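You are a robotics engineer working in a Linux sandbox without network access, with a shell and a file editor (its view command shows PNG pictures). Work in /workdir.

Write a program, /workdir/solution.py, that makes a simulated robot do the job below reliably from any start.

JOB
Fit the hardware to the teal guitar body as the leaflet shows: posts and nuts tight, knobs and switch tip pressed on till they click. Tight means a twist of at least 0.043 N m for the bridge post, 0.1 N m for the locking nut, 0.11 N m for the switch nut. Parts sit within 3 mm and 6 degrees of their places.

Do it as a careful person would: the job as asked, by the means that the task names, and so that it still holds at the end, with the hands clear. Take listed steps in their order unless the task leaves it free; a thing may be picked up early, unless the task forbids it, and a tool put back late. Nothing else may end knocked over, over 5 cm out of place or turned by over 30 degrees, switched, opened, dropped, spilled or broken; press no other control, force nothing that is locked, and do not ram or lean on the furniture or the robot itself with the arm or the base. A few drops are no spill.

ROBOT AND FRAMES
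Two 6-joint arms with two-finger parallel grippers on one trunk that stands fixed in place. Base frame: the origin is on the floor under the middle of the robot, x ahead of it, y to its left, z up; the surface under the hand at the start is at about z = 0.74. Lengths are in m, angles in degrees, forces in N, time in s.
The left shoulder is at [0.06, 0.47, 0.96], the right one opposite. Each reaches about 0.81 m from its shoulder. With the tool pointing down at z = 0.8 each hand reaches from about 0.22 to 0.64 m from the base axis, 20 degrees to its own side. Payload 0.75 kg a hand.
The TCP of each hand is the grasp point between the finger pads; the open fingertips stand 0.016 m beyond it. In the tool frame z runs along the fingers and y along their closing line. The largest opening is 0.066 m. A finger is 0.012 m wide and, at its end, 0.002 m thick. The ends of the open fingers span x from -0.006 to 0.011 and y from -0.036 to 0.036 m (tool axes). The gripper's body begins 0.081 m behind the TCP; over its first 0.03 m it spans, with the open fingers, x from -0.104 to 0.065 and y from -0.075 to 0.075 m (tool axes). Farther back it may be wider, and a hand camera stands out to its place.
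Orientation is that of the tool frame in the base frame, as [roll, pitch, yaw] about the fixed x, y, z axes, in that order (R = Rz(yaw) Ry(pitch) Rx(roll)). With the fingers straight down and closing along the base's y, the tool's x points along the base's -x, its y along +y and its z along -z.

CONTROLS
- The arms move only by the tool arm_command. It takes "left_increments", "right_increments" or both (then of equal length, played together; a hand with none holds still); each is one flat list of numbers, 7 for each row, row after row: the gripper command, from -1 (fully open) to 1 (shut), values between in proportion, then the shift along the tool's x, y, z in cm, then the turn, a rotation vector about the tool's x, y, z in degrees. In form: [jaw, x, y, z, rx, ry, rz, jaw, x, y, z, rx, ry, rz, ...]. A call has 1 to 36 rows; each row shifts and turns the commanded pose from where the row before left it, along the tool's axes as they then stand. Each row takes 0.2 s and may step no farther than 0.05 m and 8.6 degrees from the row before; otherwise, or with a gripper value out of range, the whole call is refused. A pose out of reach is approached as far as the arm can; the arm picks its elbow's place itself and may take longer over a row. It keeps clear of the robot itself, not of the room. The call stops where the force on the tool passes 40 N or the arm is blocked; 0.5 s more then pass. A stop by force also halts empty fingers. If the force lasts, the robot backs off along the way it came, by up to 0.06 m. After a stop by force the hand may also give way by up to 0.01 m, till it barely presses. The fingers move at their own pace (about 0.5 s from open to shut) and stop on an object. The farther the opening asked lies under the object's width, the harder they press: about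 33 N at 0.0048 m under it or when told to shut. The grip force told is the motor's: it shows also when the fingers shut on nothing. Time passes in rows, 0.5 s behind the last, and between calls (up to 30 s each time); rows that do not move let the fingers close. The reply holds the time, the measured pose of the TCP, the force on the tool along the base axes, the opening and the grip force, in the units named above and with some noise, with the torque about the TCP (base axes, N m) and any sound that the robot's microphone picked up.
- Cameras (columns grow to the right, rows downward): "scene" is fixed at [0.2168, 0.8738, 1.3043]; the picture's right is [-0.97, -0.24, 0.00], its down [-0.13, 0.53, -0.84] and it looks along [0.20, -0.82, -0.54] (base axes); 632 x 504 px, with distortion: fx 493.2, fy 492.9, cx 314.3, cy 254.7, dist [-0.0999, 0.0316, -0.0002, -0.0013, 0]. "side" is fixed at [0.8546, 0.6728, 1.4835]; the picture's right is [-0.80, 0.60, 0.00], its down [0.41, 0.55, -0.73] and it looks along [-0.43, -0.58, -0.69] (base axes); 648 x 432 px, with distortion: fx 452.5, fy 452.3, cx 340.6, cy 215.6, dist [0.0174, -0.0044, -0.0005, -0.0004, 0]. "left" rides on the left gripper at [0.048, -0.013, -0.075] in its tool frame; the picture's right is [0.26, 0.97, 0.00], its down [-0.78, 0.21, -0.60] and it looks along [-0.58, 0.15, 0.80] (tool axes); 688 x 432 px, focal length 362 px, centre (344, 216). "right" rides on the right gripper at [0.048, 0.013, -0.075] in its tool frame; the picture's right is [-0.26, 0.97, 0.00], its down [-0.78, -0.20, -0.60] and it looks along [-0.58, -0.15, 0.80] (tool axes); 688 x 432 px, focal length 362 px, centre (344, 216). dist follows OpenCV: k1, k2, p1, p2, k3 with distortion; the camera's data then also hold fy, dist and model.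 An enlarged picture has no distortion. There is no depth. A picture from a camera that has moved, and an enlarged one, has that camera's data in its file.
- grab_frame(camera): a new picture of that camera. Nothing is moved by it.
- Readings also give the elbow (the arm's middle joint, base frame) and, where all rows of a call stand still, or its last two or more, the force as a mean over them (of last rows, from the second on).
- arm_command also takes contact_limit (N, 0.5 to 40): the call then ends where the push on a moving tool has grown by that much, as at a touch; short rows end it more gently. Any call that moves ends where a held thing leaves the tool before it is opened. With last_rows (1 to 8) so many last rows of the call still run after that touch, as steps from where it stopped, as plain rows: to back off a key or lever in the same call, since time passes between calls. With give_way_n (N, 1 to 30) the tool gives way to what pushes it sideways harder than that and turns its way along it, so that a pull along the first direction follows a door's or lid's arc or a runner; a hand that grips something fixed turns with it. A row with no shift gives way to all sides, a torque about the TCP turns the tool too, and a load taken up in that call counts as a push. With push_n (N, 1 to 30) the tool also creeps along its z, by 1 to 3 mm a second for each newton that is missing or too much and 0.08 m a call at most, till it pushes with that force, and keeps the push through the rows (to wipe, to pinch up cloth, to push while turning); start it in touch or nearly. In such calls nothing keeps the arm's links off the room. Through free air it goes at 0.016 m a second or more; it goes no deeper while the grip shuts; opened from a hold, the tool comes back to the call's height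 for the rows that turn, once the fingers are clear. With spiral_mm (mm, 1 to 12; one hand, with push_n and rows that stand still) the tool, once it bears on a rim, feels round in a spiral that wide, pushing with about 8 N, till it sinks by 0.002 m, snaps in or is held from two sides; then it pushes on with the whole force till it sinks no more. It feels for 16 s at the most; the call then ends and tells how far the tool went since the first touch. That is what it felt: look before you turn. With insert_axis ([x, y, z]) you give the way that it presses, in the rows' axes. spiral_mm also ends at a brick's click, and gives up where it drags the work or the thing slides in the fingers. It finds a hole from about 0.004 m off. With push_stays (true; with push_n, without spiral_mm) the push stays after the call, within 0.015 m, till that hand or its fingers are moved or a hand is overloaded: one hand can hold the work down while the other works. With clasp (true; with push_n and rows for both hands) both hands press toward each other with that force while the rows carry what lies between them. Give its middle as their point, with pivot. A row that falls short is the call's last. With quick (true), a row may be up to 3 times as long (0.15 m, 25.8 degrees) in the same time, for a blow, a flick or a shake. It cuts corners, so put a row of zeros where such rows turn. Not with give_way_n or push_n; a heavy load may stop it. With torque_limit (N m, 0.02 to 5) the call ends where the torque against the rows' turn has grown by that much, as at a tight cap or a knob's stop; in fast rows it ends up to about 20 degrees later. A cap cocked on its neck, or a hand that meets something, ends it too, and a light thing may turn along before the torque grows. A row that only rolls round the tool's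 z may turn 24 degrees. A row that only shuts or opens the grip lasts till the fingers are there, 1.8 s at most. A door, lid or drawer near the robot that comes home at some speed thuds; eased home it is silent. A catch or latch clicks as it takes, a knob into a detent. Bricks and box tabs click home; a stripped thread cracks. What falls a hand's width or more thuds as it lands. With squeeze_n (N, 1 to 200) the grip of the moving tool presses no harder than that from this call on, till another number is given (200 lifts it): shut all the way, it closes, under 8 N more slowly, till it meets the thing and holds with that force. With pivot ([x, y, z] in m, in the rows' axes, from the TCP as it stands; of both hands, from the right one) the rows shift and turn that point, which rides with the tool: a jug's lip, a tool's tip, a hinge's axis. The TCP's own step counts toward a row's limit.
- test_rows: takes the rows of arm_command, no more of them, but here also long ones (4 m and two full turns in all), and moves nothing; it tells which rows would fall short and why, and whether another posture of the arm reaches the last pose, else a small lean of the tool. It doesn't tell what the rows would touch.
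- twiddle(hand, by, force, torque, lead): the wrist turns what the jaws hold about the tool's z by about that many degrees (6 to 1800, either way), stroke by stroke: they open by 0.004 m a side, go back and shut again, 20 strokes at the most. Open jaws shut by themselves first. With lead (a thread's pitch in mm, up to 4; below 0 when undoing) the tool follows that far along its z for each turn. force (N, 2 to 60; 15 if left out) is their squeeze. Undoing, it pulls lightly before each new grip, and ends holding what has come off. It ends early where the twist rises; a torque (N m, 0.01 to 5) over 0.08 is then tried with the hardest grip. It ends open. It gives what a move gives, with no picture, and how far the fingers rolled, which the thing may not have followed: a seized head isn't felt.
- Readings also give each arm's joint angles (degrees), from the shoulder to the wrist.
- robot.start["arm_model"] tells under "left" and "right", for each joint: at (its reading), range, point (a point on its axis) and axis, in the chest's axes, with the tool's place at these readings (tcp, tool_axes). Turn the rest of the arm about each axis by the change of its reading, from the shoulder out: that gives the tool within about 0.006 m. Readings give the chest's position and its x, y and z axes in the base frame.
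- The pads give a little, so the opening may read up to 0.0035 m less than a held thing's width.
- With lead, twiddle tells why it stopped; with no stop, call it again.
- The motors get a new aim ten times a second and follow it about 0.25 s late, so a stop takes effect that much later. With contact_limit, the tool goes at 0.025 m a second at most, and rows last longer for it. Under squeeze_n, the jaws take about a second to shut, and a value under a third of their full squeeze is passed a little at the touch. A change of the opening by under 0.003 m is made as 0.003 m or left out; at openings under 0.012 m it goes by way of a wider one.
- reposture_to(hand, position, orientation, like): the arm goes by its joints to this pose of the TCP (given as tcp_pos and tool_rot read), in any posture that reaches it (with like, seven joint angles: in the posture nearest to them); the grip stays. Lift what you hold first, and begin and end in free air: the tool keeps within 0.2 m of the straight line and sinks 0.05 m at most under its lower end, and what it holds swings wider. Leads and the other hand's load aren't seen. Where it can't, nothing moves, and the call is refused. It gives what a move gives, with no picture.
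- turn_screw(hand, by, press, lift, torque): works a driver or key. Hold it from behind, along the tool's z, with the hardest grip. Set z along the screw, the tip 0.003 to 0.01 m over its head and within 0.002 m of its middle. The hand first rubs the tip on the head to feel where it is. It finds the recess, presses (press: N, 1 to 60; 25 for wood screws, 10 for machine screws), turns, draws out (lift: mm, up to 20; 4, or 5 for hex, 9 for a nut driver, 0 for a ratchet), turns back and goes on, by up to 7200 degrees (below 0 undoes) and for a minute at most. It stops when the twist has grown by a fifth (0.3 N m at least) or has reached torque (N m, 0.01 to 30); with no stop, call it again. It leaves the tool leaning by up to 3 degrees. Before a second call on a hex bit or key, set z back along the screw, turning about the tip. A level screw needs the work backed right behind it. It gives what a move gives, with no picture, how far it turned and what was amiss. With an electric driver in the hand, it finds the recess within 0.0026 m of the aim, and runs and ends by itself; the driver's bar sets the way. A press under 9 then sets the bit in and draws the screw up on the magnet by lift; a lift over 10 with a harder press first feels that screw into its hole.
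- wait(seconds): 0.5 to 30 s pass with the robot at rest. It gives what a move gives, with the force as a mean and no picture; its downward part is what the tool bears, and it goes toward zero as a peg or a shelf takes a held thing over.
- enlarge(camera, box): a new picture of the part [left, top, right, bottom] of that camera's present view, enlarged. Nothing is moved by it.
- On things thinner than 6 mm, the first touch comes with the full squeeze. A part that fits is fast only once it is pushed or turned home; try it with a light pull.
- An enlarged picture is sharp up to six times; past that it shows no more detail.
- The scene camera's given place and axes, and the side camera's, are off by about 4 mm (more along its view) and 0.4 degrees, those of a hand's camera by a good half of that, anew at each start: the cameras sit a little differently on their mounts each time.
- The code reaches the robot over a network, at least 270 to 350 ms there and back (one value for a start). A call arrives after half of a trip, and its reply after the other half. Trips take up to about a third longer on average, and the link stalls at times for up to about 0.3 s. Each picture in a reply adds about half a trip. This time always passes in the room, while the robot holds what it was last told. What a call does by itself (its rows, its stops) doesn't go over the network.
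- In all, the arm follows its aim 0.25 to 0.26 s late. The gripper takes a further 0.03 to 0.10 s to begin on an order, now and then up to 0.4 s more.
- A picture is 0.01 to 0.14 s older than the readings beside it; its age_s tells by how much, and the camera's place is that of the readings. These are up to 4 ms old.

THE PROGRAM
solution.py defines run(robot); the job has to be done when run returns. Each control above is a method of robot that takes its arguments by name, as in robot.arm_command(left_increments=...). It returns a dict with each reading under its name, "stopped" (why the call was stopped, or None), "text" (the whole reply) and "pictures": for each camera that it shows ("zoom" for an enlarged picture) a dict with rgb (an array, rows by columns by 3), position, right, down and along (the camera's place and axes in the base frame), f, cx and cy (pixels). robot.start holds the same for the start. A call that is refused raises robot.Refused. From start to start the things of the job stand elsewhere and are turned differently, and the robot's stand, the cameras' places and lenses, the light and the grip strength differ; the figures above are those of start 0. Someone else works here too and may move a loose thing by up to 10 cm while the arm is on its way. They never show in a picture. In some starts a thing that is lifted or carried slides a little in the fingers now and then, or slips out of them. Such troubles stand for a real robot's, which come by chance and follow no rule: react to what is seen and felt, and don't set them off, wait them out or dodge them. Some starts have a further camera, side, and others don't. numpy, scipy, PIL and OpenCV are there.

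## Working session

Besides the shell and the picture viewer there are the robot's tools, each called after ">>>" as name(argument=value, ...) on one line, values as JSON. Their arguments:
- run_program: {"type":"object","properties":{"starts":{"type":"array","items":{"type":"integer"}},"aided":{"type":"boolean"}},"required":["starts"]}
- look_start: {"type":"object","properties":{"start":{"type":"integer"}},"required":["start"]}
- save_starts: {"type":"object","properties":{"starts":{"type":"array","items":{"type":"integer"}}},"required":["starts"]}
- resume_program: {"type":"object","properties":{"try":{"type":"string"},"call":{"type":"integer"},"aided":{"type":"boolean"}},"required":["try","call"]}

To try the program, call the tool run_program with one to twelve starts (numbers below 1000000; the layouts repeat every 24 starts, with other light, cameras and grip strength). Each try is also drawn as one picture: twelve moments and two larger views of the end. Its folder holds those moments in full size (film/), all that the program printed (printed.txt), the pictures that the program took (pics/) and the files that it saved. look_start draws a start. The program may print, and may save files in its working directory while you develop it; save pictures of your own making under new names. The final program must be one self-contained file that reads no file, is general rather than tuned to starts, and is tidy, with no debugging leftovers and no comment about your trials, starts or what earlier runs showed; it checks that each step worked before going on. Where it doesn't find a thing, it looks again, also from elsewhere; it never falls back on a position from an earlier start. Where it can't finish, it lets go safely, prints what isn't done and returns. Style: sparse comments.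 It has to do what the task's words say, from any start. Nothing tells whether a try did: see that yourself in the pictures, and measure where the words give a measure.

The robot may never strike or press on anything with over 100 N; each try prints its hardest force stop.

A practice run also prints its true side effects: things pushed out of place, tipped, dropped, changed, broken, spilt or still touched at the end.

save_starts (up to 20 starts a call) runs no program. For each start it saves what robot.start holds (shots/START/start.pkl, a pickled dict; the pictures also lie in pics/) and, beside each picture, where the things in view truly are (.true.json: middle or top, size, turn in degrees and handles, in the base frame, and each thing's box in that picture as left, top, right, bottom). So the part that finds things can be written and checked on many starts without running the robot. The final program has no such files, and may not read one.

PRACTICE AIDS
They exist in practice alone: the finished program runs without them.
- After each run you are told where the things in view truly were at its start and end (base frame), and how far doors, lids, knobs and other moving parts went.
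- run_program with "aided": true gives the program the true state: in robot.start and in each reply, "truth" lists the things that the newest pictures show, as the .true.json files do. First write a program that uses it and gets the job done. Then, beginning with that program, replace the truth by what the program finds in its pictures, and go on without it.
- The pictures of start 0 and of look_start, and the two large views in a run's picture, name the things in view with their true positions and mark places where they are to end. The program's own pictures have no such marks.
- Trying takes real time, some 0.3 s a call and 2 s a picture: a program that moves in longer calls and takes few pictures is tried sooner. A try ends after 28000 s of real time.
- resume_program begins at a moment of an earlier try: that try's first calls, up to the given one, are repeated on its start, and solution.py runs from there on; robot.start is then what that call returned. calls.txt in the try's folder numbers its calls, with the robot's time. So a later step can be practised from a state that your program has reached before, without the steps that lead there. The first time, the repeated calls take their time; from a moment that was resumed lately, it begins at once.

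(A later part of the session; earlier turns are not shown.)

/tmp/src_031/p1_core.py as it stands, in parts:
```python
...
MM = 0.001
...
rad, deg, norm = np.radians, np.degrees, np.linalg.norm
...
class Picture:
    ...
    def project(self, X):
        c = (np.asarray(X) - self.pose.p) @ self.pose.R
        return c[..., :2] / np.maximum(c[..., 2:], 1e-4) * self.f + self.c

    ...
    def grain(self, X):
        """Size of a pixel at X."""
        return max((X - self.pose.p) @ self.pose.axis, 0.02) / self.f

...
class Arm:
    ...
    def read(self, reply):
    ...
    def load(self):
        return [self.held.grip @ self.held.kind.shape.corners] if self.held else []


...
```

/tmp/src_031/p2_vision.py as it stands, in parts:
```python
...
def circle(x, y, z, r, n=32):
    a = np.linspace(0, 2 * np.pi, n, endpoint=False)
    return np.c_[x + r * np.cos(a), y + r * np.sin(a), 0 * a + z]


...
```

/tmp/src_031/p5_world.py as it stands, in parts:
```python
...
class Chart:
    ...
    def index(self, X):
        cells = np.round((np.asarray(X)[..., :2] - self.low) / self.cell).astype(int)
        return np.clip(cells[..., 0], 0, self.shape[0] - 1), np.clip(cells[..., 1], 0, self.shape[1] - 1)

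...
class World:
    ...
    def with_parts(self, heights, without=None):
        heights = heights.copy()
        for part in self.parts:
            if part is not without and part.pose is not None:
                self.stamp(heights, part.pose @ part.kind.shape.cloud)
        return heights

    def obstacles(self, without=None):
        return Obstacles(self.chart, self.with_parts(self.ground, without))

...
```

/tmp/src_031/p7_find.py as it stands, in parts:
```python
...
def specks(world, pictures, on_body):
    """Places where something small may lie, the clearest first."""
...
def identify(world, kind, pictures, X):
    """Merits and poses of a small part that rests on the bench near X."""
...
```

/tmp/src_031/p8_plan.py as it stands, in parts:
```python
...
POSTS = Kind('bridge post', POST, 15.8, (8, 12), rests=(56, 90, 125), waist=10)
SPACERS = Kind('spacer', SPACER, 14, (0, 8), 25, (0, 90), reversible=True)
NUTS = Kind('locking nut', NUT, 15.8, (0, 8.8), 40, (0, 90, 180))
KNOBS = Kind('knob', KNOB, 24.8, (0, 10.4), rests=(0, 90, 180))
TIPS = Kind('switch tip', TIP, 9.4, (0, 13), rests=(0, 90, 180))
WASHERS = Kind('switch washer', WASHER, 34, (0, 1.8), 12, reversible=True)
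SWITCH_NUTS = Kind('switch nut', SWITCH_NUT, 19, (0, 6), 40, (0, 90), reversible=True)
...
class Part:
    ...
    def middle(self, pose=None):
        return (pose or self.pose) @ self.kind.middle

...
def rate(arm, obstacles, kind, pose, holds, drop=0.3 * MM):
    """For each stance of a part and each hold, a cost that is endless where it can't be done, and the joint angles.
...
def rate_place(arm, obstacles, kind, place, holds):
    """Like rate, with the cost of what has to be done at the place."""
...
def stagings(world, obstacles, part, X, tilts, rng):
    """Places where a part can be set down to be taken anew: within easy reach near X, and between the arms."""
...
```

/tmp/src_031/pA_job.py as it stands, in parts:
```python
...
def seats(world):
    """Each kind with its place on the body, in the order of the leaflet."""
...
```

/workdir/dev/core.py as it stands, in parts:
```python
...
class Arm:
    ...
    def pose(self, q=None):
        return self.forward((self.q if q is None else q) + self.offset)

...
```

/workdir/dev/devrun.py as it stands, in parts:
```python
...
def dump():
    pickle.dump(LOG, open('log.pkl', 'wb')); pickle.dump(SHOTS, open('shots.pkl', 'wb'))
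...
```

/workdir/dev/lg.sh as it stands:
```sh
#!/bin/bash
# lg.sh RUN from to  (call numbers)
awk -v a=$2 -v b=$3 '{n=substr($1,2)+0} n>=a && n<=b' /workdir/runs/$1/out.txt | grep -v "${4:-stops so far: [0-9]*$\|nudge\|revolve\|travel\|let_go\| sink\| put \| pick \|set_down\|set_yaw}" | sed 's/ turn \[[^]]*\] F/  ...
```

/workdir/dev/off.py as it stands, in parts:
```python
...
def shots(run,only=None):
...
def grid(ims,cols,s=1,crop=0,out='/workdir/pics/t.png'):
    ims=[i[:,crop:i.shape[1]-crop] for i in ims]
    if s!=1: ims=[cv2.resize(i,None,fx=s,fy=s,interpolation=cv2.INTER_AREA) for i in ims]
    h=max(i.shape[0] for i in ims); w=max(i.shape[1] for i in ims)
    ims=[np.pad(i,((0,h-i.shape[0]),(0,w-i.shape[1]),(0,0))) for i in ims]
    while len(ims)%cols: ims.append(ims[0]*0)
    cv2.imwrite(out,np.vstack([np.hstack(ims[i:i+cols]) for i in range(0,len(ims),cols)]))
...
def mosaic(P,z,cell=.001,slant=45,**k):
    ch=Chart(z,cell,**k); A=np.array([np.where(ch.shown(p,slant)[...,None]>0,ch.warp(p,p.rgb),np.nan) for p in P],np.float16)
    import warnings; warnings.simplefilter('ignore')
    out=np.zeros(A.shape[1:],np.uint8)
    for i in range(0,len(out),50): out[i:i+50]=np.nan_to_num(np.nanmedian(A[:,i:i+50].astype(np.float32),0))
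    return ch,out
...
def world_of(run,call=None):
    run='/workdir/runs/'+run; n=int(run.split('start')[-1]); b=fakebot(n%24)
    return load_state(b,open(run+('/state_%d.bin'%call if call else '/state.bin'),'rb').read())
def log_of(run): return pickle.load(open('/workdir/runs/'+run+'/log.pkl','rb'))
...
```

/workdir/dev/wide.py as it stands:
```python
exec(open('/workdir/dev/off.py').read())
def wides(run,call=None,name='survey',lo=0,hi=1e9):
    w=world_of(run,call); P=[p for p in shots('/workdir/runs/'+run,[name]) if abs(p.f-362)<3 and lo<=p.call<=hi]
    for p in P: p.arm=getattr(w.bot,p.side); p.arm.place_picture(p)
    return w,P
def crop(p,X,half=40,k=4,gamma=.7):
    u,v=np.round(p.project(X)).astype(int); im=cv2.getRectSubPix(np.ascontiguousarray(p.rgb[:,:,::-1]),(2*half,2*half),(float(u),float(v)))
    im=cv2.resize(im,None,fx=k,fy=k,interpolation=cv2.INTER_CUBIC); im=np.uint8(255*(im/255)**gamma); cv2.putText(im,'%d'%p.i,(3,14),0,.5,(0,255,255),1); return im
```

View /workdir/pics/t.png

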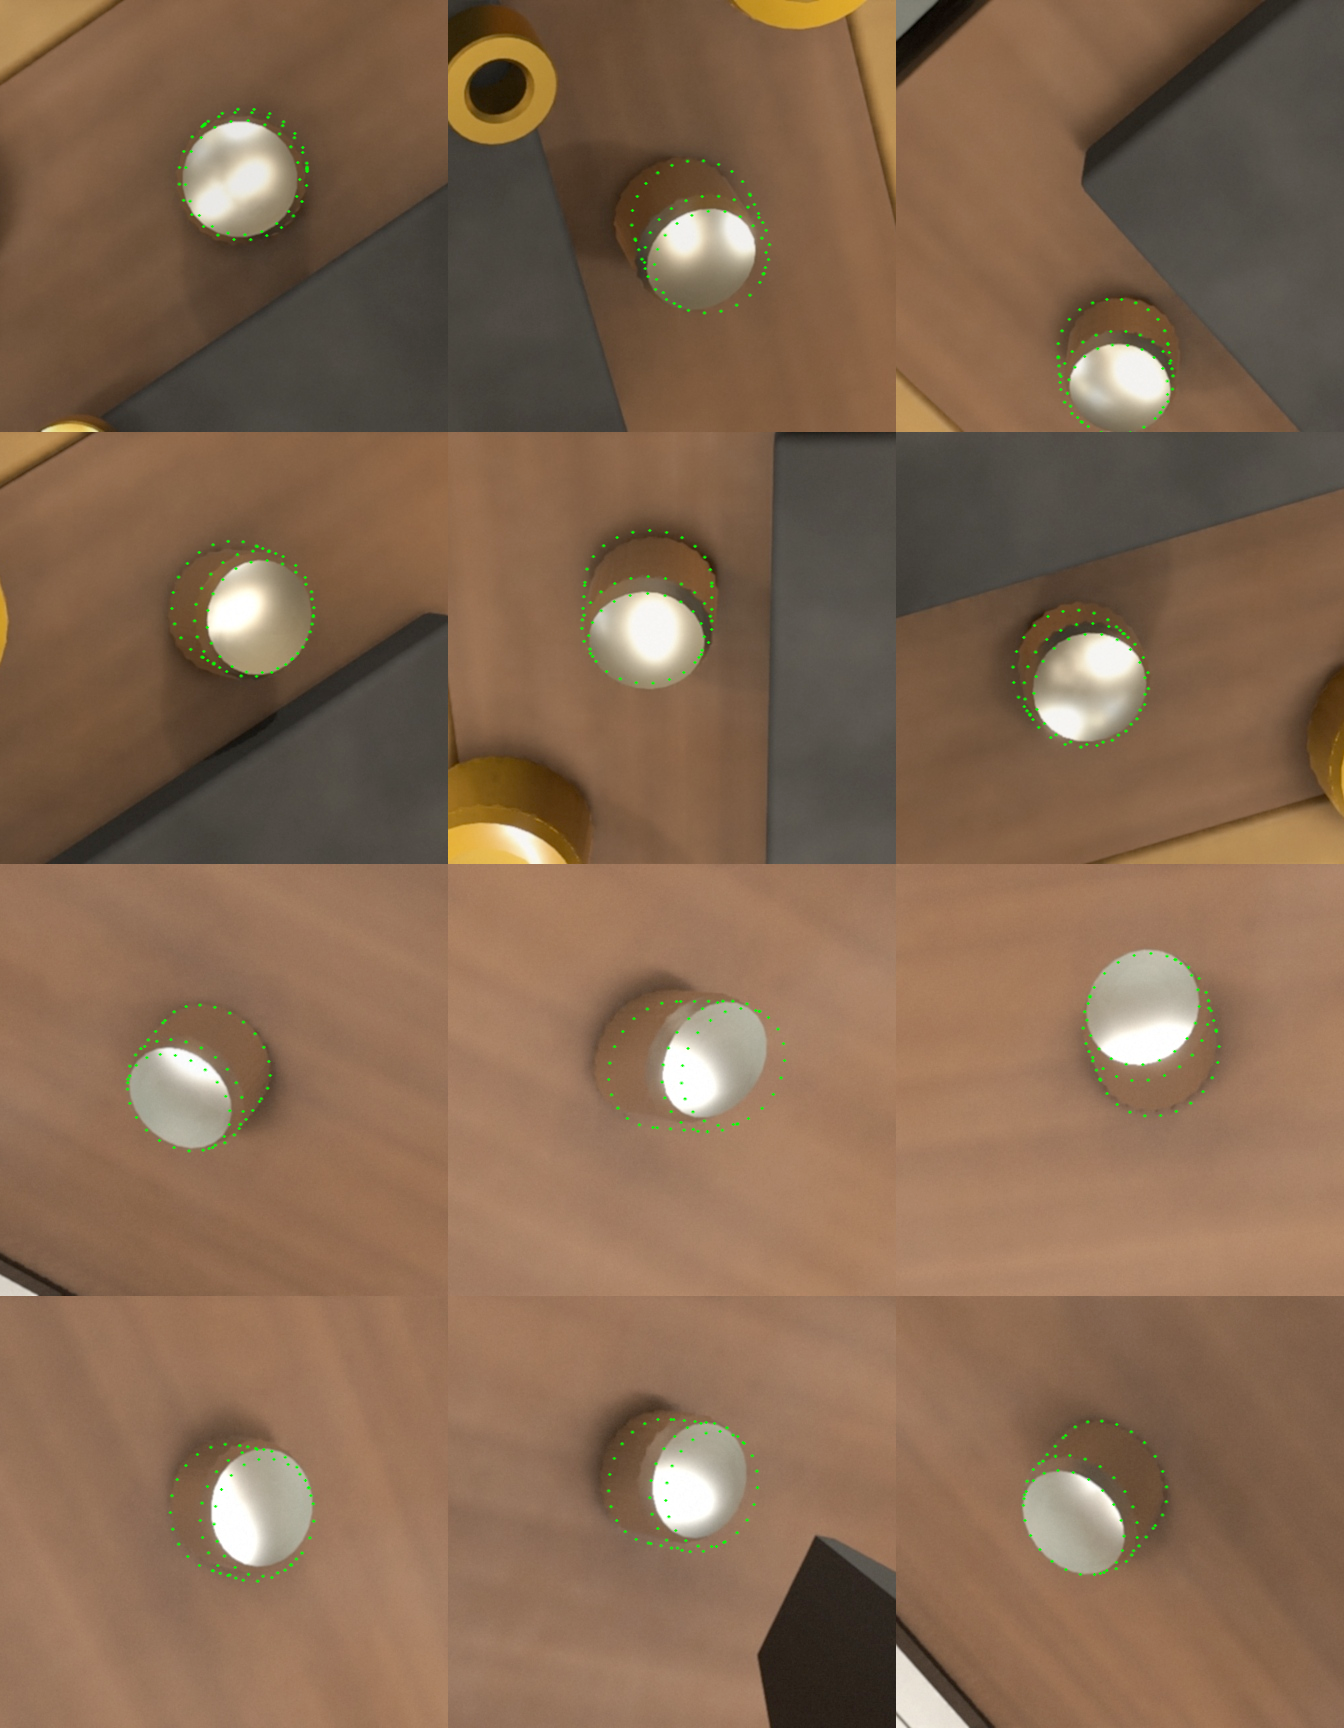

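```bash
cd /workdir && for s in 41 43; do echo "=== $s"; awk '/===== WASHERS/,/RESULT WASH/' runs/031_start$s/out.txt | grep -v travel | cut -c1-200 | head -8; done; echo; awk '/===== POSTS/{n++} n==2' runs/031_start28/out.txt | grep -v travel | cut -c1-200 | head -12;  echo; grep -n -B6 -A3 "no way\|plan_take [0-9]*s  " runs/031_start34/out.txt | grep -v travel | cut -c1-200 | head -60; ls runs/031_start41/*.bin runs/031_start43/*.bin runs/031_start28/*.bin | tr '\n' ' '
```

```text
=== 41
[1135 2218s] ===== WASHERS
[1135 2218s]   plan_take 0s  switch washer
[1137 2225s]   recover 7s  
[1145 2246s]       assign 7 top [('switch washer', 123), ('switch washer', 121)] -> [('switch washer', 'P[481.7 365.  757.1] tilt 0.1 yaw 0.7')]
[1145 2246s]     inspect 21s ((123.3, P[481.7 365.  756.2] tilt 0.1 yaw 0.7, switch washer), (121.3, P[481.6 365.  756.3] tilt 0.4 yaw -50.6, switch washer), (120.6, P[481.6 365.  756.2] tilt 0.8 yaw 
[1145 2246s]   search 21s  
[1145 2246s]   plan_take 0s  switch washer
[1147 2255s]   recover 8s  
=== 43
[1414 2734s] ===== WASHERS
[1414 2734s]   plan_take 0s  switch washer
[1416 2742s]   recover 8s  
[1424 2762s]       assign 6 top [('switch washer', 59), ('switch washer', 58)] -> [('switch washer', 'P[484.7 314.8 757.9] tilt 0.4 yaw 0.4')]
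[1424 2762s]     inspect 20s ((58.79, P[484.7 314.8 757. ] tilt 0.4 yaw 0.4, switch washer), (58.49, P[484.7 314.8 757. ] tilt 0.7 yaw 103.3, switch washer), (58.25, P[484.7 314.8 757. ] tilt 0.5 yaw 
[1424 2762s]   search 20s  
[1424 2762s]   plan_take 0s  switch washer
[1426 2770s]   recover 9s  

[362 642s] ===== POSTS
[362 642s]   plan_take 0s  bridge post
[364 646s]   recover 4s  
[371 663s]       assign 0 top [] -> []
[371 663s]     inspect 17s ((15.57, P[349.5 211.3 747. ] tilt 88.3 yaw 6.6, bridge post), (12.55, P[349.2 211.4 747.5] tilt 90.1 yaw -127.8, bridge post), (4.956, P[369.4 210.6 747.6] tilt 91.0 yaw -1
[393 721s]       assign 0 top [] -> []
[393 721s]     inspect 30s () 
[399 735s]       assign 0 top [] -> []
[399 735s]     inspect 14s () 
[405 748s]       assign 0 top [] -> []
[405 748s]     inspect 13s () 
[405 748s]       assign 3 top [('bridge post', 16), ('bridge post', 13)] -> [('bridge post', 'P[360.5 210.9 747.7] tilt 88.3 yaw 6.6')]

240-[394 713s]           revolve 5..10 lag [-0.25 -2.48  0.06  0.03 -0.08 -0.58] tq 0.180 [ 6.8 -7.5 -1.8] open 14.6 sq 33 at [ 1.58 -0.14  8.27]
241-[397 718s]     spot 0s (P[523.9  81.7 783.4] tilt 0.0 yaw -0.0, 0.8146) s85 was P[523.7  81.2 783.9] tilt 0.0 yaw 0.0
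242-[397 718s]   screw 130s  
243-[397 718s] fit_part 372s  
244-[397 718s] RESULT POSTS ok 372
245-[397 718s] ===== POSTS
246:[397 718s]   plan_take 0s  bridge post
247-[399 722s]   recover 4s  
249-[402 729s]       assign 1 top [('bridge post', 17)] -> [('bridge post', 'P[813.7 252.2 748.2] tilt 82.1 yaw -113.0')]
250-[402 729s]     inspect 7s ((16.99, P[819.1 261.6 744.3] tilt 82.1 yaw -113.0, bridge post), (14.35, P[809.3 244.5 747.3] tilt 97.9 yaw 67.0, bridge post), (9.987, P[808.4 261.4 757.4] tilt 96.8 ya
251-[402 729s]   search 7s  
252:[402 729s]   plan_take 0s  bridge post
253-[404 734s]   recover 5s  
254-[404 734s]       assign 0 top [] -> []
255-[404 734s]     inspect 0s () 
--
264-[420 768s]       assign 1 top [('bridge post', 18)] -> [('bridge post', 'P[807.5 256.  756.6] tilt 78.5 yaw 56.8')]
265-[420 768s]     inspect 15s ((18.33, P[813.9 264.7 754.4] tilt 78.5 yaw 56.8, bridge post), (11.93, P[802.3 248.9 758.5] tilt 101.5 yaw -123.3, bridge post), (11.19, P[817.3 266.7 752.4] tilt 78.5 
266-[420 768s]   search 34s  
267:[420 768s]   plan_take 0s  bridge post
268-[422 773s]   recover 4s  
--
646-[879 1675s]           revolve 135..140 lag [ 0.08 -1.92 -1.09 -0.11  0.38 -0.66] tq 0.230 [ 7.1 -6.4  0.2] open 14.6 sq 33 at [ 0.01 -0.11  5.47]
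647-[882 1678s]     spot 0s (P[525.8 125.7 808.5] tilt 0.0 yaw 0.0, 0.7886) s195 was P[526.4 125.8 807.9] tilt 0.0 yaw 0.0
648-[882 1678s]   screw 173s  
649-[882 1678s] fit_part 229s  
650-[882 1678s] RESULT NUTS ok 229
651-[882 1678s] ===== NUTS
652:[882 1678s]   plan_take 0s  locking nut
653-[884 1683s]   recover 5s  
runs/031_start28/state.bin runs/031_start28/state_1011.bin runs/031_start28/state_1041.bin runs/031_start28/state_1067.bin runs/031_start28/state_1115.bin runs/031_start28/state_1145.bin runs/031_start28/state_1172.bin runs/031_start28/state_1219.bin runs/031_start28/state_1370.bin runs/031_start28/state_1410.bin runs/031_start28/state_1440.bin runs/031_start28/state_1472.bin runs/031_start28/state_1559.bin runs/031_start28/state_1645.bin runs/031_start28/state_362.bin runs/031_start28/state_617.bin runs/031_start28/state_651.bin runs/031_start28/state_680.bin runs/031_start28/state_713.bin runs/031_start28/state_846.bin runs/031_start41/state.bin runs/031_start41/state_1011.bin runs/031_start41/state_1075.bin runs/031_start41/state_1103.bin runs/031_start41/state_1135.bin runs/031_start41/state_1228.bin runs/031_start41/state_1263.bin runs/031_start41/state_1297.bin runs/031_start41/state_1326.bin runs/031_start41/state_1354.bin runs/031_start41/state_362.bin runs/031_start41/state_482.bin runs/031_start41/state_510.bin runs/031_start41/state_540.bin runs/031_start41/state_658.bin runs/031_start41/state_763.bin runs/031_start41/state_869.bin runs/031_start41/state_929.bin runs/031_start41/state_977.bin runs/031_start43/state.bin runs/031_start43/state_1152.bin runs/031_start43/state_1206.bin runs/031_start43/state_1241.bin runs/031_start43/state_1273.bin runs/031_start43/state_1303.bin runs/031_start43/state_1384.bin runs/031_start43/state_1414.bin runs/031_start43/state_1509.bin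 runs/031_start43/state_1539.bin runs/031_start43/state_1570.bin runs/031_start43/state_1605.bin runs/031_start43/state_1636.bin runs/031_start43/state_378.bin runs/031_start43/state_505.bin runs/031_start43/state_544.bin runs/031_start43/state_804.bin runs/031_start43/state_859.bin runs/031_start43/state_999.bin 
```

```bash
cd /workdir && cat > /tmp/a.py <<'EOF'
exec(open('/workdir/dev/wide.py').read())
rng=np.random.default_rng(0)
for run,call,kind in (('031_start41',1135,WASHERS),('031_start43',1414,WASHERS),('031_start28',362,POSTS)):
    w=world_of(run,call); part=[p for p in w.parts if p.kind is kind and not p.fitted][0]; o=w.obstacles(part)
    seat=[s for k,s in seats(w) if k is kind][-1]
    print(run,part.middle()/MM,'front',w.front,'table',w.table,'mat',w.mat.p/MM,'seat',seat.pose.p/MM)
    for arm in w.bot.arms:
        c,q=rate(arm,o,kind,part.pose,kind.holds,MM); c2=rate_place(arm,o,kind,seat,kind.holds)
        print('  ',arm.side,'take',np.isfinite(c).sum(),c.min(),'seat',np.isfinite(c2).sum(),c2.min(), 'both',np.isfinite(c.min(0)+c2.min(0)).sum())
    print('  stagings',[np.round(s.pose.p/MM) for s in stagings(w,o,part,part.pose.p,[0],rng)])
    im=np.uint8(np.clip((w.with_parts(w.ground)-w.table+.005)/.1,0,1)**.5*255)[::-1,::-1]
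    cv2.imwrite('/tmp/h_%s.png'%run,im)
grid([cv2.imread('/tmp/h_031_start%d.png'%n) for n in (41,43,28)],1,.6)
EOF
OMP_NUM_THREADS=1 python /tmp/a.py
```

```text
031_start41 [481.8  365.11 757.6 ] front 0.29600000000000004 table 0.7390690172250654 mat [481.8  365.11 748.7 ] seat [564.26 -82.1  788.07]
   left take 6926 0.00010944875844335672 seat 0 inf both 0
   right take 0 inf seat 418 1.7555045482484342 both 0
  stagings [array([456., 252., 788.]), array([ 340., -112.,  739.]), array([448., 264., 788.]), array([332.,   4., 739.]), array([500., 396., 749.]), array([328.,   0., 739.])]
031_start43 [485.51 314.68 757.78] front 0.30000000000000004 table 0.7389253760684682 mat [485.51 314.68 748.88] seat [ 569.28 -130.03  787.93]
   left take 7172 2.232209857641395e-05 seat 0 inf both 0
   right take 0 inf seat 740 1.3845302366110597 both 0
  stagings [array([448., 356., 749.]), array([444., 168., 788.]), array([460., 348., 749.]), array([336.,   0., 739.]), array([468., 348., 749.]), array([332.,   0., 739.])]
031_start28 [360.43 211.61 747.74] front 0.252 table 0.739687737415019 mat [439.48 260.42 749.94] seat [406.26  22.36 783.69]
   left take 0 inf seat 1460 0.393539787989207 both 0
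   right take 0 inf seat 393 1.0829701028125567 both 0
  stagings [array([336., 144., 789.]), array([288., -32., 740.]), array([344., 148., 789.]), array([280.,  -4., 740.]), array([372., 172., 789.]), array([276.,   0., 740.])]
```

View /workdir/pics/t.png

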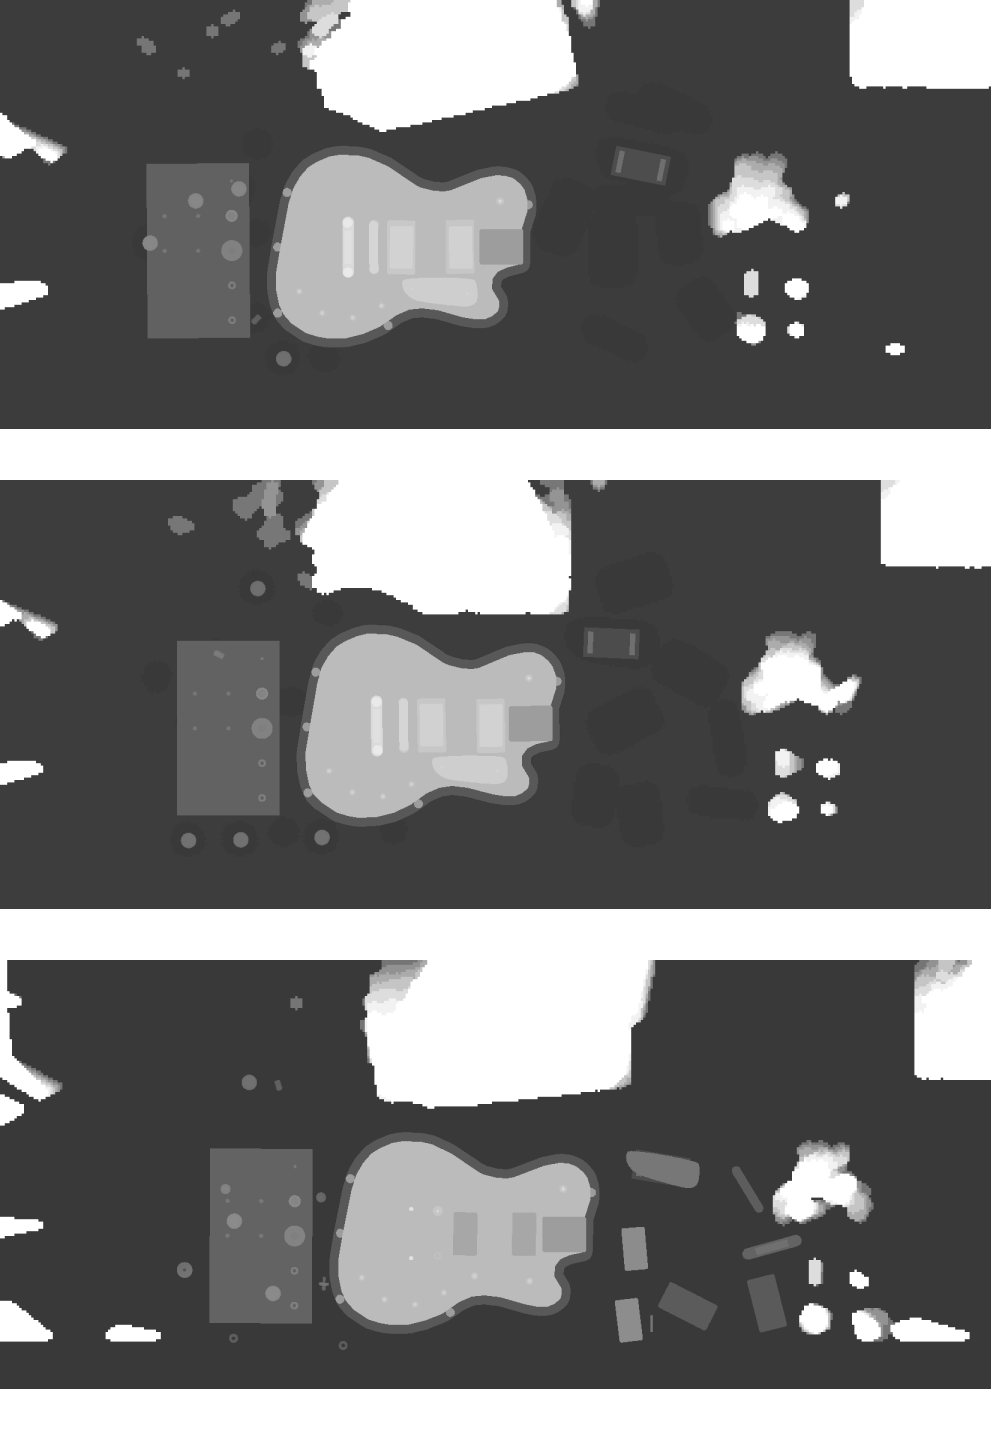

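```bash
cd /workdir && dev/lg.sh 031_start63 780 1250 | grep -v "assign 0\|recover" | cut -c1-170 | head -70; dev/lg.sh 031_start34 882 960 | grep -v "assign 0\|recover" | cut -c1-170 | head -20;  awk '/=====/{exit} {print}' runs/031_start34/out.txt | grep  "post\|nut" | cut -c1-120
```

```text
[780 1475s] bear 2.0 got [-1.28 -1.05 -4.7 ] z 807.0 F [-3.3 -6.7 1. ]
[781 1476s] bear 2.0 got [-0.38 0.04 -3.2 ] z 803.8 F [ 6.4 8.3 -1.9]
[782 1477s] bear 2.0 got [-0. -0.24 -3.77] z 800.1 F [0.5 0.6 0.3]
[783 1478s] bear 2.0 got [-0.13 -0.06 -2.93] z 797.1 F [-1.6 -3.7 2. ]
[784 1480s] bear 2.0 got [ 0.09 0.09 -0.21] z 796.9 F [-1. -1.6 3.6]
[785 1481s] bear 4.5 got [0.91 0.81 0.13] z 797.1 F [0.4 1.4 9.2]
[785 1481s] settle 7s 0.0009669 
[789 1486s] spot 0s (P[488.9 22.4 796.8] t0.0 y0.4, 0.6121) s169 was P[489.3 23. 796.1] t0.0 y0.6
[789 1486s] fit_part 65s 
[789 1486s] RESULT TAILPIECES ok 65
[789 1486s] ===== NUTS
[789 1486s] plan_take 0s (left, P[588.1 289.3 746.9] t0.3 y-62.7, P[-3.3 0. 22. ] t150.0 y180.0, 0.0158) locking nut
[793 1498s] spot 0s (P[590. 288.1 746.7] t0.3 y-62.7, 0.663) s170 was P[588.1 289.3 746.9] t0.3 y-62.7
[797 1504s] home 4s miss [-0.13 0.72 -0.22]
[800 1508s] check_load 0s 0.679 s171 grip [ 6.92 -0.22 2.88] axis [-0.5 0. -0.87] q[ 12. 42. 82. 33. 41. -72.] open 14.4 sq 33
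[800 1508s] plan_place 0s Place(P[529.6 23. 807.3] t0.0 y0.6) 
[803 1514s] aim_by 7s [1.09 0.37 0.11] s172
[804 1514s] check_load 0s 0.6773 s173 grip [ 7.42 -0.21 2.57] axis [-0.51 0. -0.86] q[ 53. 60. 36. -28. 65. 62.] open 14.4 sq 33
[807 1520s] home 3s miss [-0.03 -0.12 -0.35]
[812 1526s] bear 2.0 got [-0.17 0.13 0.02] z 812.4 F [-5.2 6.3 4.1]
[813 1527s] bear 4.5 got [ 0. -0.09 -0.02] z 812.4 F [-4.8 5.7 6.8]
[813 1527s] settle 2s 0.00143 
[815 1532s] bear -3.0 got [-0.05 0.29 0.13] z 817.7 F [ 5.9 -6.8 -6.3]
[816 1533s] start_thread 6s 100 
[819 1538s] best_stroke 0s (left, P[-2.6 0. 20.9] t150.0 y180.0, 90) 
[826 1552s] home 7s miss [-1.22 -0.26 0.47]
[833 1565s] home 4s miss [0.23 0.32 0.54]
[839 1577s] home 3s miss [-0.33 -0.11 0.99]
[847 1592s] home 5s miss [-0.2 0.33 -0.69]
[853 1604s] home 2s miss [-0.83 -0.26 0.38]
[860 1618s] home 4s miss [-0.38 -0.41 -0.64]
[865 1629s] home 1s miss [-0.46 0.18 -0.2 ]
[871 1642s] home 3s miss [0.67 0.97 0.12]
[877 1654s] home 2s miss [0.43 0.56 0.65]
[888 1673s] home 9s miss [ 0.69 -0.58 1.04]
[893 1684s] home 2s miss [ 0.18 -0.12 1.25]
[899 1696s] home 3s miss [ 0.13 -0.06 0.39]
[905 1708s] home 2s miss [-1.05 -0.37 0.57]
[911 1720s] home 3s miss [-0.54 0.32 0.35]
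[916 1731s] home 1s miss [-0.29 -0.67 -0.27]
[921 1742s] home 1s miss [-1.13 -0.14 -0.62]
[934 1764s] home 12s miss [ 0.16 -0.32 0.45]
[942 1778s] home 1s miss [ 0.59 -0.58 0.06]
[956 1800s] home 8s miss [-0.68 -0.43 -0.42]
[963 1810s] spot 0s (P[529. 24. 806.9] t0.0 y-0.1, 0.7532) s174 was P[530.7 23.4 807.3] t0.0 y0.0
[963 1810s] screw 272s 
[963 1810s] fit_part 323s 
[963 1810s] RESULT NUTS ok 323
[963 1810s] ===== NUTS
[1058 1974s] examine 38s 
[1073 1998s] examine 24s 
[1091 2048s] examine 50s 
[1097 2065s] assign 2 top [('locking nut', 11), ('locking nut', 11)] -> [('locking nut', 'P[ 449.4 -650. 747.6] t89.0 y-169.8')]
[1097 2065s] examine 17s 
[1097 2065s] hunt 129s 
[1097 2065s] search 255s 
[1097 2065s] plan_take 0s locking nut
[1103 2083s] inspect 14s () 
[1127 2154s] inspect 27s () 
[1133 2168s] assign 2 top [('locking nut', 25), ('locking nut', 23)] -> []
[1133 2168s] inspect 14s ((25.1, P[ 391.2 -586.1 745.2] t89.7 y92.0, locking nut), (22.51, P[ 401.4 -591.3 744.1] t94.0 y-32.2, locking nut)) 
[1139 2183s] inspect 16s ((5.609, P[ 414. -545.3 738.6] t75.3 y-19.9, locking nut), (4.713, P[ 412.4 -544.5 747.5] t97.9 y160.3, locking nut)) 
[1139 2183s] assign 4 top [('locking nut', 25), ('locking nut', 23)] -> [('locking nut', 'P[ 417.9 -546.9 747.6] t97.9 y160.3')]
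[1139 2183s] hunt 0s 
[1139 2183s] search 114s 
[1139 2183s] plan_take 0s locking nut
[1147 2198s] inspect 10s ((9.361, P[ 418.5 -553.6 742.3] t97.8 y-29.8, locking nut), (7.2, P[ 411.6 -550.7 737.9] t78.4 y-19.2, locking nut)) 
[1171 2252s] inspect 21s ((4.678, P[ 420.2 -550. 741. ] t96.9 y-28.7, locking nut)) 
[1178 2272s] inspect 20s () 
[1184 2284s] inspect 12s () 
[882 1678s] spot 0s (P[525.8 125.7 808.5] t0.0 y0.0, 0.7886) s195 was P[526.4 125.8 807.9] t0.0 y0.0
[882 1678s] screw 173s 
[882 1678s] fit_part 229s 
[882 1678s] RESULT NUTS ok 229
[882 1678s] ===== NUTS
[882 1678s] plan_take 0s locking nut
[889 1697s] inspect 14s ((8.772, P[804.3 252.3 754.6] t120.7 y-31.9, locking nut), (5.717, P[797.1 254. 750.5] t60.2 y-20.9, locking nut)) 
[901 1723s] assign 2 top [('locking nut', 28), ('locking nut', 27)] -> [('locking nut', 'P[722.5 309.1 747.1] t1.0 y2.0')]
[901 1723s] inspect 14s ((27.9, P[722.4 309.1 741.1] t1.0 y2.0, locking nut), (27.43, P[722.4 309.1 741.2] t1.0 y1.5, locking nut)) 
[901 1723s] search 40s 
[901 1723s] plan_take 0s (left, P[722.4 309.1 741.1] t1.0 y-178.6, P[ 9.2 0. 15.5] t142.5 y180.0, 0.0158) locking nut
[904 1735s] spot 0s (P[722. 309.6 741.1] t1.0 y-178.5, 0.6142) s204 was P[722.4 309.1 741.1] t1.0 y-178.6
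[908 1742s] home 4s miss [-0.69 -0.35 -0.19]
[911 1745s] check_load 0s 0.418 s205 grip [-6.9 0.21 -0.8 ] axis [ 0.62 -0. -0.79] q[ 18. 57. 58. -21. 28. -148.] open 14.9 sq 33
[911 1745s] plan_place 0s Place(P[444. 216. 788.9] t0.0 y0.0) 
[914 1756s] aim_by 11s [0. 0. 0.] s205
[915 1756s] check_load 0s 0.4909 s206 grip [-6.46 0.05 -1.92] axis [ 0.63 -0. -0.78] q[24. 56. 54. 20. 97. 37.] open 14.9 sq 33
[921 1765s] home 7s miss [-0.08 0.24 -0.66]
[926 1772s] spot 0s (P[443. 216.1 789.6] t0.0 y15.7, 0.7992) s207 was P[444. 216. 788.9] t0.0 y15.0
[926 1772s] plan_take 0s (left, P[443. 216.1 789.6] t0.0 y-90.0, P[ 3.3 0. 18.8] t180.0 y180.0, 0.0158) locking nut
[206 345s]       assign 28 top [('knob', 114), ('knob', 113)] -> [('bridge post', 'P[427.5 344.2 758.5] tilt 89.6 yaw 85
[206 345s] bridge post (array([427.49, 344.18, 758.47]), 90)
[206 345s] bridge post (array([799.86, 259.07, 748.67]), 48)
[206 345s] locking nut (array([478.66, 449.28, 757.47]), 2)
[206 345s] locking nut (array([808.14, 259.86, 748.68]), 81)
[206 345s] switch nut (array([536.97, 318.83, 762.04]), 0)
```

```bash
cd /workdir && cat > /tmp/a.py <<'EOF'
exec(open('/workdir/dev/wide.py').read())
ims=[]
for run,X in (('031_start71',(.728,.221,.746)),('031_start63',(.69,.146,.746)),('031_start34',(.728,.302,.746)),('031_start31',(.748,.252,.746))):
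    w,P=wides(run); X=np.array(X)
    im=np.uint8(np.clip((w.with_parts(w.ground)-w.table+.005)/.25,0,1)**.5*255); im=cv2.cvtColor(im,cv2.COLOR_GRAY2BGR)
    i,j=w.chart.index(X); cv2.circle(im,(int(j),int(i)),8,(0,0,255),1)
    ch,m=mosaic(P,.745,slant=45) if 0 else (None,None)
    ims.append(im[380:800,750:1400][::-1,::-1])
grid(ims,2,1)
EOF
OMP_NUM_THREADS=1 python /tmp/a.py
```

```text
(no output)
```

View /workdir/pics/t.png

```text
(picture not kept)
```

```bash
cd /workdir && ls runs/031_start71/film | head -20; ls runs/031_start71/pics | head -8
```

```text
00_0s.png
01_77s.png
02_191s.png
03_344s.png
04_672s.png
05_1029s.png
06_1413s.png
07_1936s.png
08_2652s.png
09_3101s.png
10_3645s.png
11_4121s.png
000_left.json
000_left.png
000_right.json
000_right.png
000_scene.json
000_scene.png
000_side.json
000_side.png
```

```bash
cd /workdir && ls -d runs/030_* runs/031_* | tr '\n' ' '; cat > dev/mkset.py <<'EOF'
# groups of close-ups with labels -> /tmp/set_RUN.pkl
exec(open('/workdir/dev/wide.py').read())
NAMES={'bridge post':'bridge post','brass spacer':'spacer','locking nut':'locking nut','control knob':'knob'}
for run in sys.argv[1:]:
    w,P=wides(run)
    if not P: continue
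    L=log_of(run); end=min(int(f.split('_')[-1][:-4]) for f in glob.glob('/workdir/runs/'+run+'/state_*.bin'))
    T={}
    for l in L[:150]:
        for t in l['r'].get('truth',[]):
            if t['name'] in NAMES: T[tuple(np.round(t['centre'],2))]=(NAMES[t['name']],np.array(t['centre']))
    T=list(T.values())+[(p.kind.name,p.middle()) for p in w.parts if p.kind in (KNOBS,TIPS) and p.pose is not None]
    w.parts=[p for p in w.parts if not p.kind.round or p.kind in (WASHERS,SWITCH_NUTS)]
    S=specks(w,P,False)+specks(w,P,True); C=[p for p in shots('/workdir/runs/'+run,['examine']) if p.call<end]
    out=[]; used=set()
    for X in S:
        v=[p for p in C if p.i not in used and norm(p.project(X)-(344,216))*p.grain(X)<.012][:3]
        if len(v)<2: continue
        used|={p.i for p in v}; t=min(T,key=lambda t:norm((t[1]-X)[:2])); lab=t[0] if norm((t[1]-X)[:2])<.021 else None
        out.append((X,[p.i for p in v],lab,t[1]))
    pickle.dump(out,open('/tmp/set_%s.pkl'%run,'wb')); print(run,len(S),len(out),sum(o[2] is not None for o in out),flush=True)
EOF
export OMP_NUM_THREADS=1; (python dev/mkset.py $(ls runs | grep ^030_) > /tmp/o1.txt 2>&1 &) ; python dev/mkset.py $(ls runs | grep ^031_) > /tmp/o2.txt 2>&1; sleep 3; cat /tmp/o1.txt /tmp/o2.txt
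```

```text
runs/030_start16 runs/030_start35 runs/030_start37 runs/030_start38 runs/030_start39 runs/030_start4 runs/030_start44 runs/030_start45 runs/030_start46 runs/030_start47 runs/030_start7 runs/030_start9 runs/031_start28 runs/031_start31 runs/031_start33 runs/031_start34 runs/031_start40 runs/031_start41 runs/031_start42 runs/031_start43 runs/031_start61 runs/031_start63 runs/031_start69 runs/031_start71 030_start35 80 13 12
030_start37 95 15 11
030_start38 90 19 10
030_start39 78 21 13
030_start44 82 14 12
030_start45 109 13 12
030_start46 92 23 13
030_start47 96 25 12
031_start28 83 11 10
031_start31 83 13 12
031_start33 106 13 12
031_start34 81 12 11
031_start40 72 20 11
031_start41 89 17 11
031_start42 70 13 11
031_start43 77 12 9
031_start61 75 13 11
031_start63 145 24 11
031_start69 81 12 11
031_start71 114 24 11
```

```bash
cd /workdir && cat > dev/mkguess.py <<'EOF'
exec(open('/workdir/dev/wide.py').read())
best_of=lambda kind,pictures,poses:[(p.p,p.R) for p in poses]
for run in sys.argv[1:]:
    if not glob.glob('/tmp/set_%s.pkl'%run): continue
    t=time.time(); w=world_of(run); G=pickle.load(open('/tmp/set_%s.pkl'%run,'rb')); C={p.i:p for p in shots('/workdir/runs/'+run,['examine'])}; out=[]
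    for X,ii,lab,T in G:
        out.append({k.name:identify(w,k,[C[i] for i in ii],X) for k in (POSTS,SPACERS,NUTS,KNOBS,TIPS)})
    pickle.dump(out,open('/tmp/guess_%s.pkl'%run,'wb')); print(run,round(time.time()-t),flush=True)
EOF
export OMP_NUM_THREADS=1; R=($(ls runs | grep -E '^03[01]_')); (python dev/mkguess.py ${R[@]:0:14} > /tmp/o1.txt 2>&1 &) ; python dev/mkguess.py ${R[@]:14} > /tmp/o2.txt 2>&1; sleep 20; cat /tmp/o1.txt /tmp/o2.txt | tr '\n' ' '
```

```text
030_start35 8 030_start37 12 030_start38 33 030_start39 24 030_start44 11 030_start45 15 030_start46 31 030_start47 26 031_start28 11 031_start31 8 031_start33 13 031_start34 11 031_start40 17 031_start41 26 031_start42 11 031_start43 10 031_start61 11 031_start63 18 031_start69 15 031_start71 27 
```

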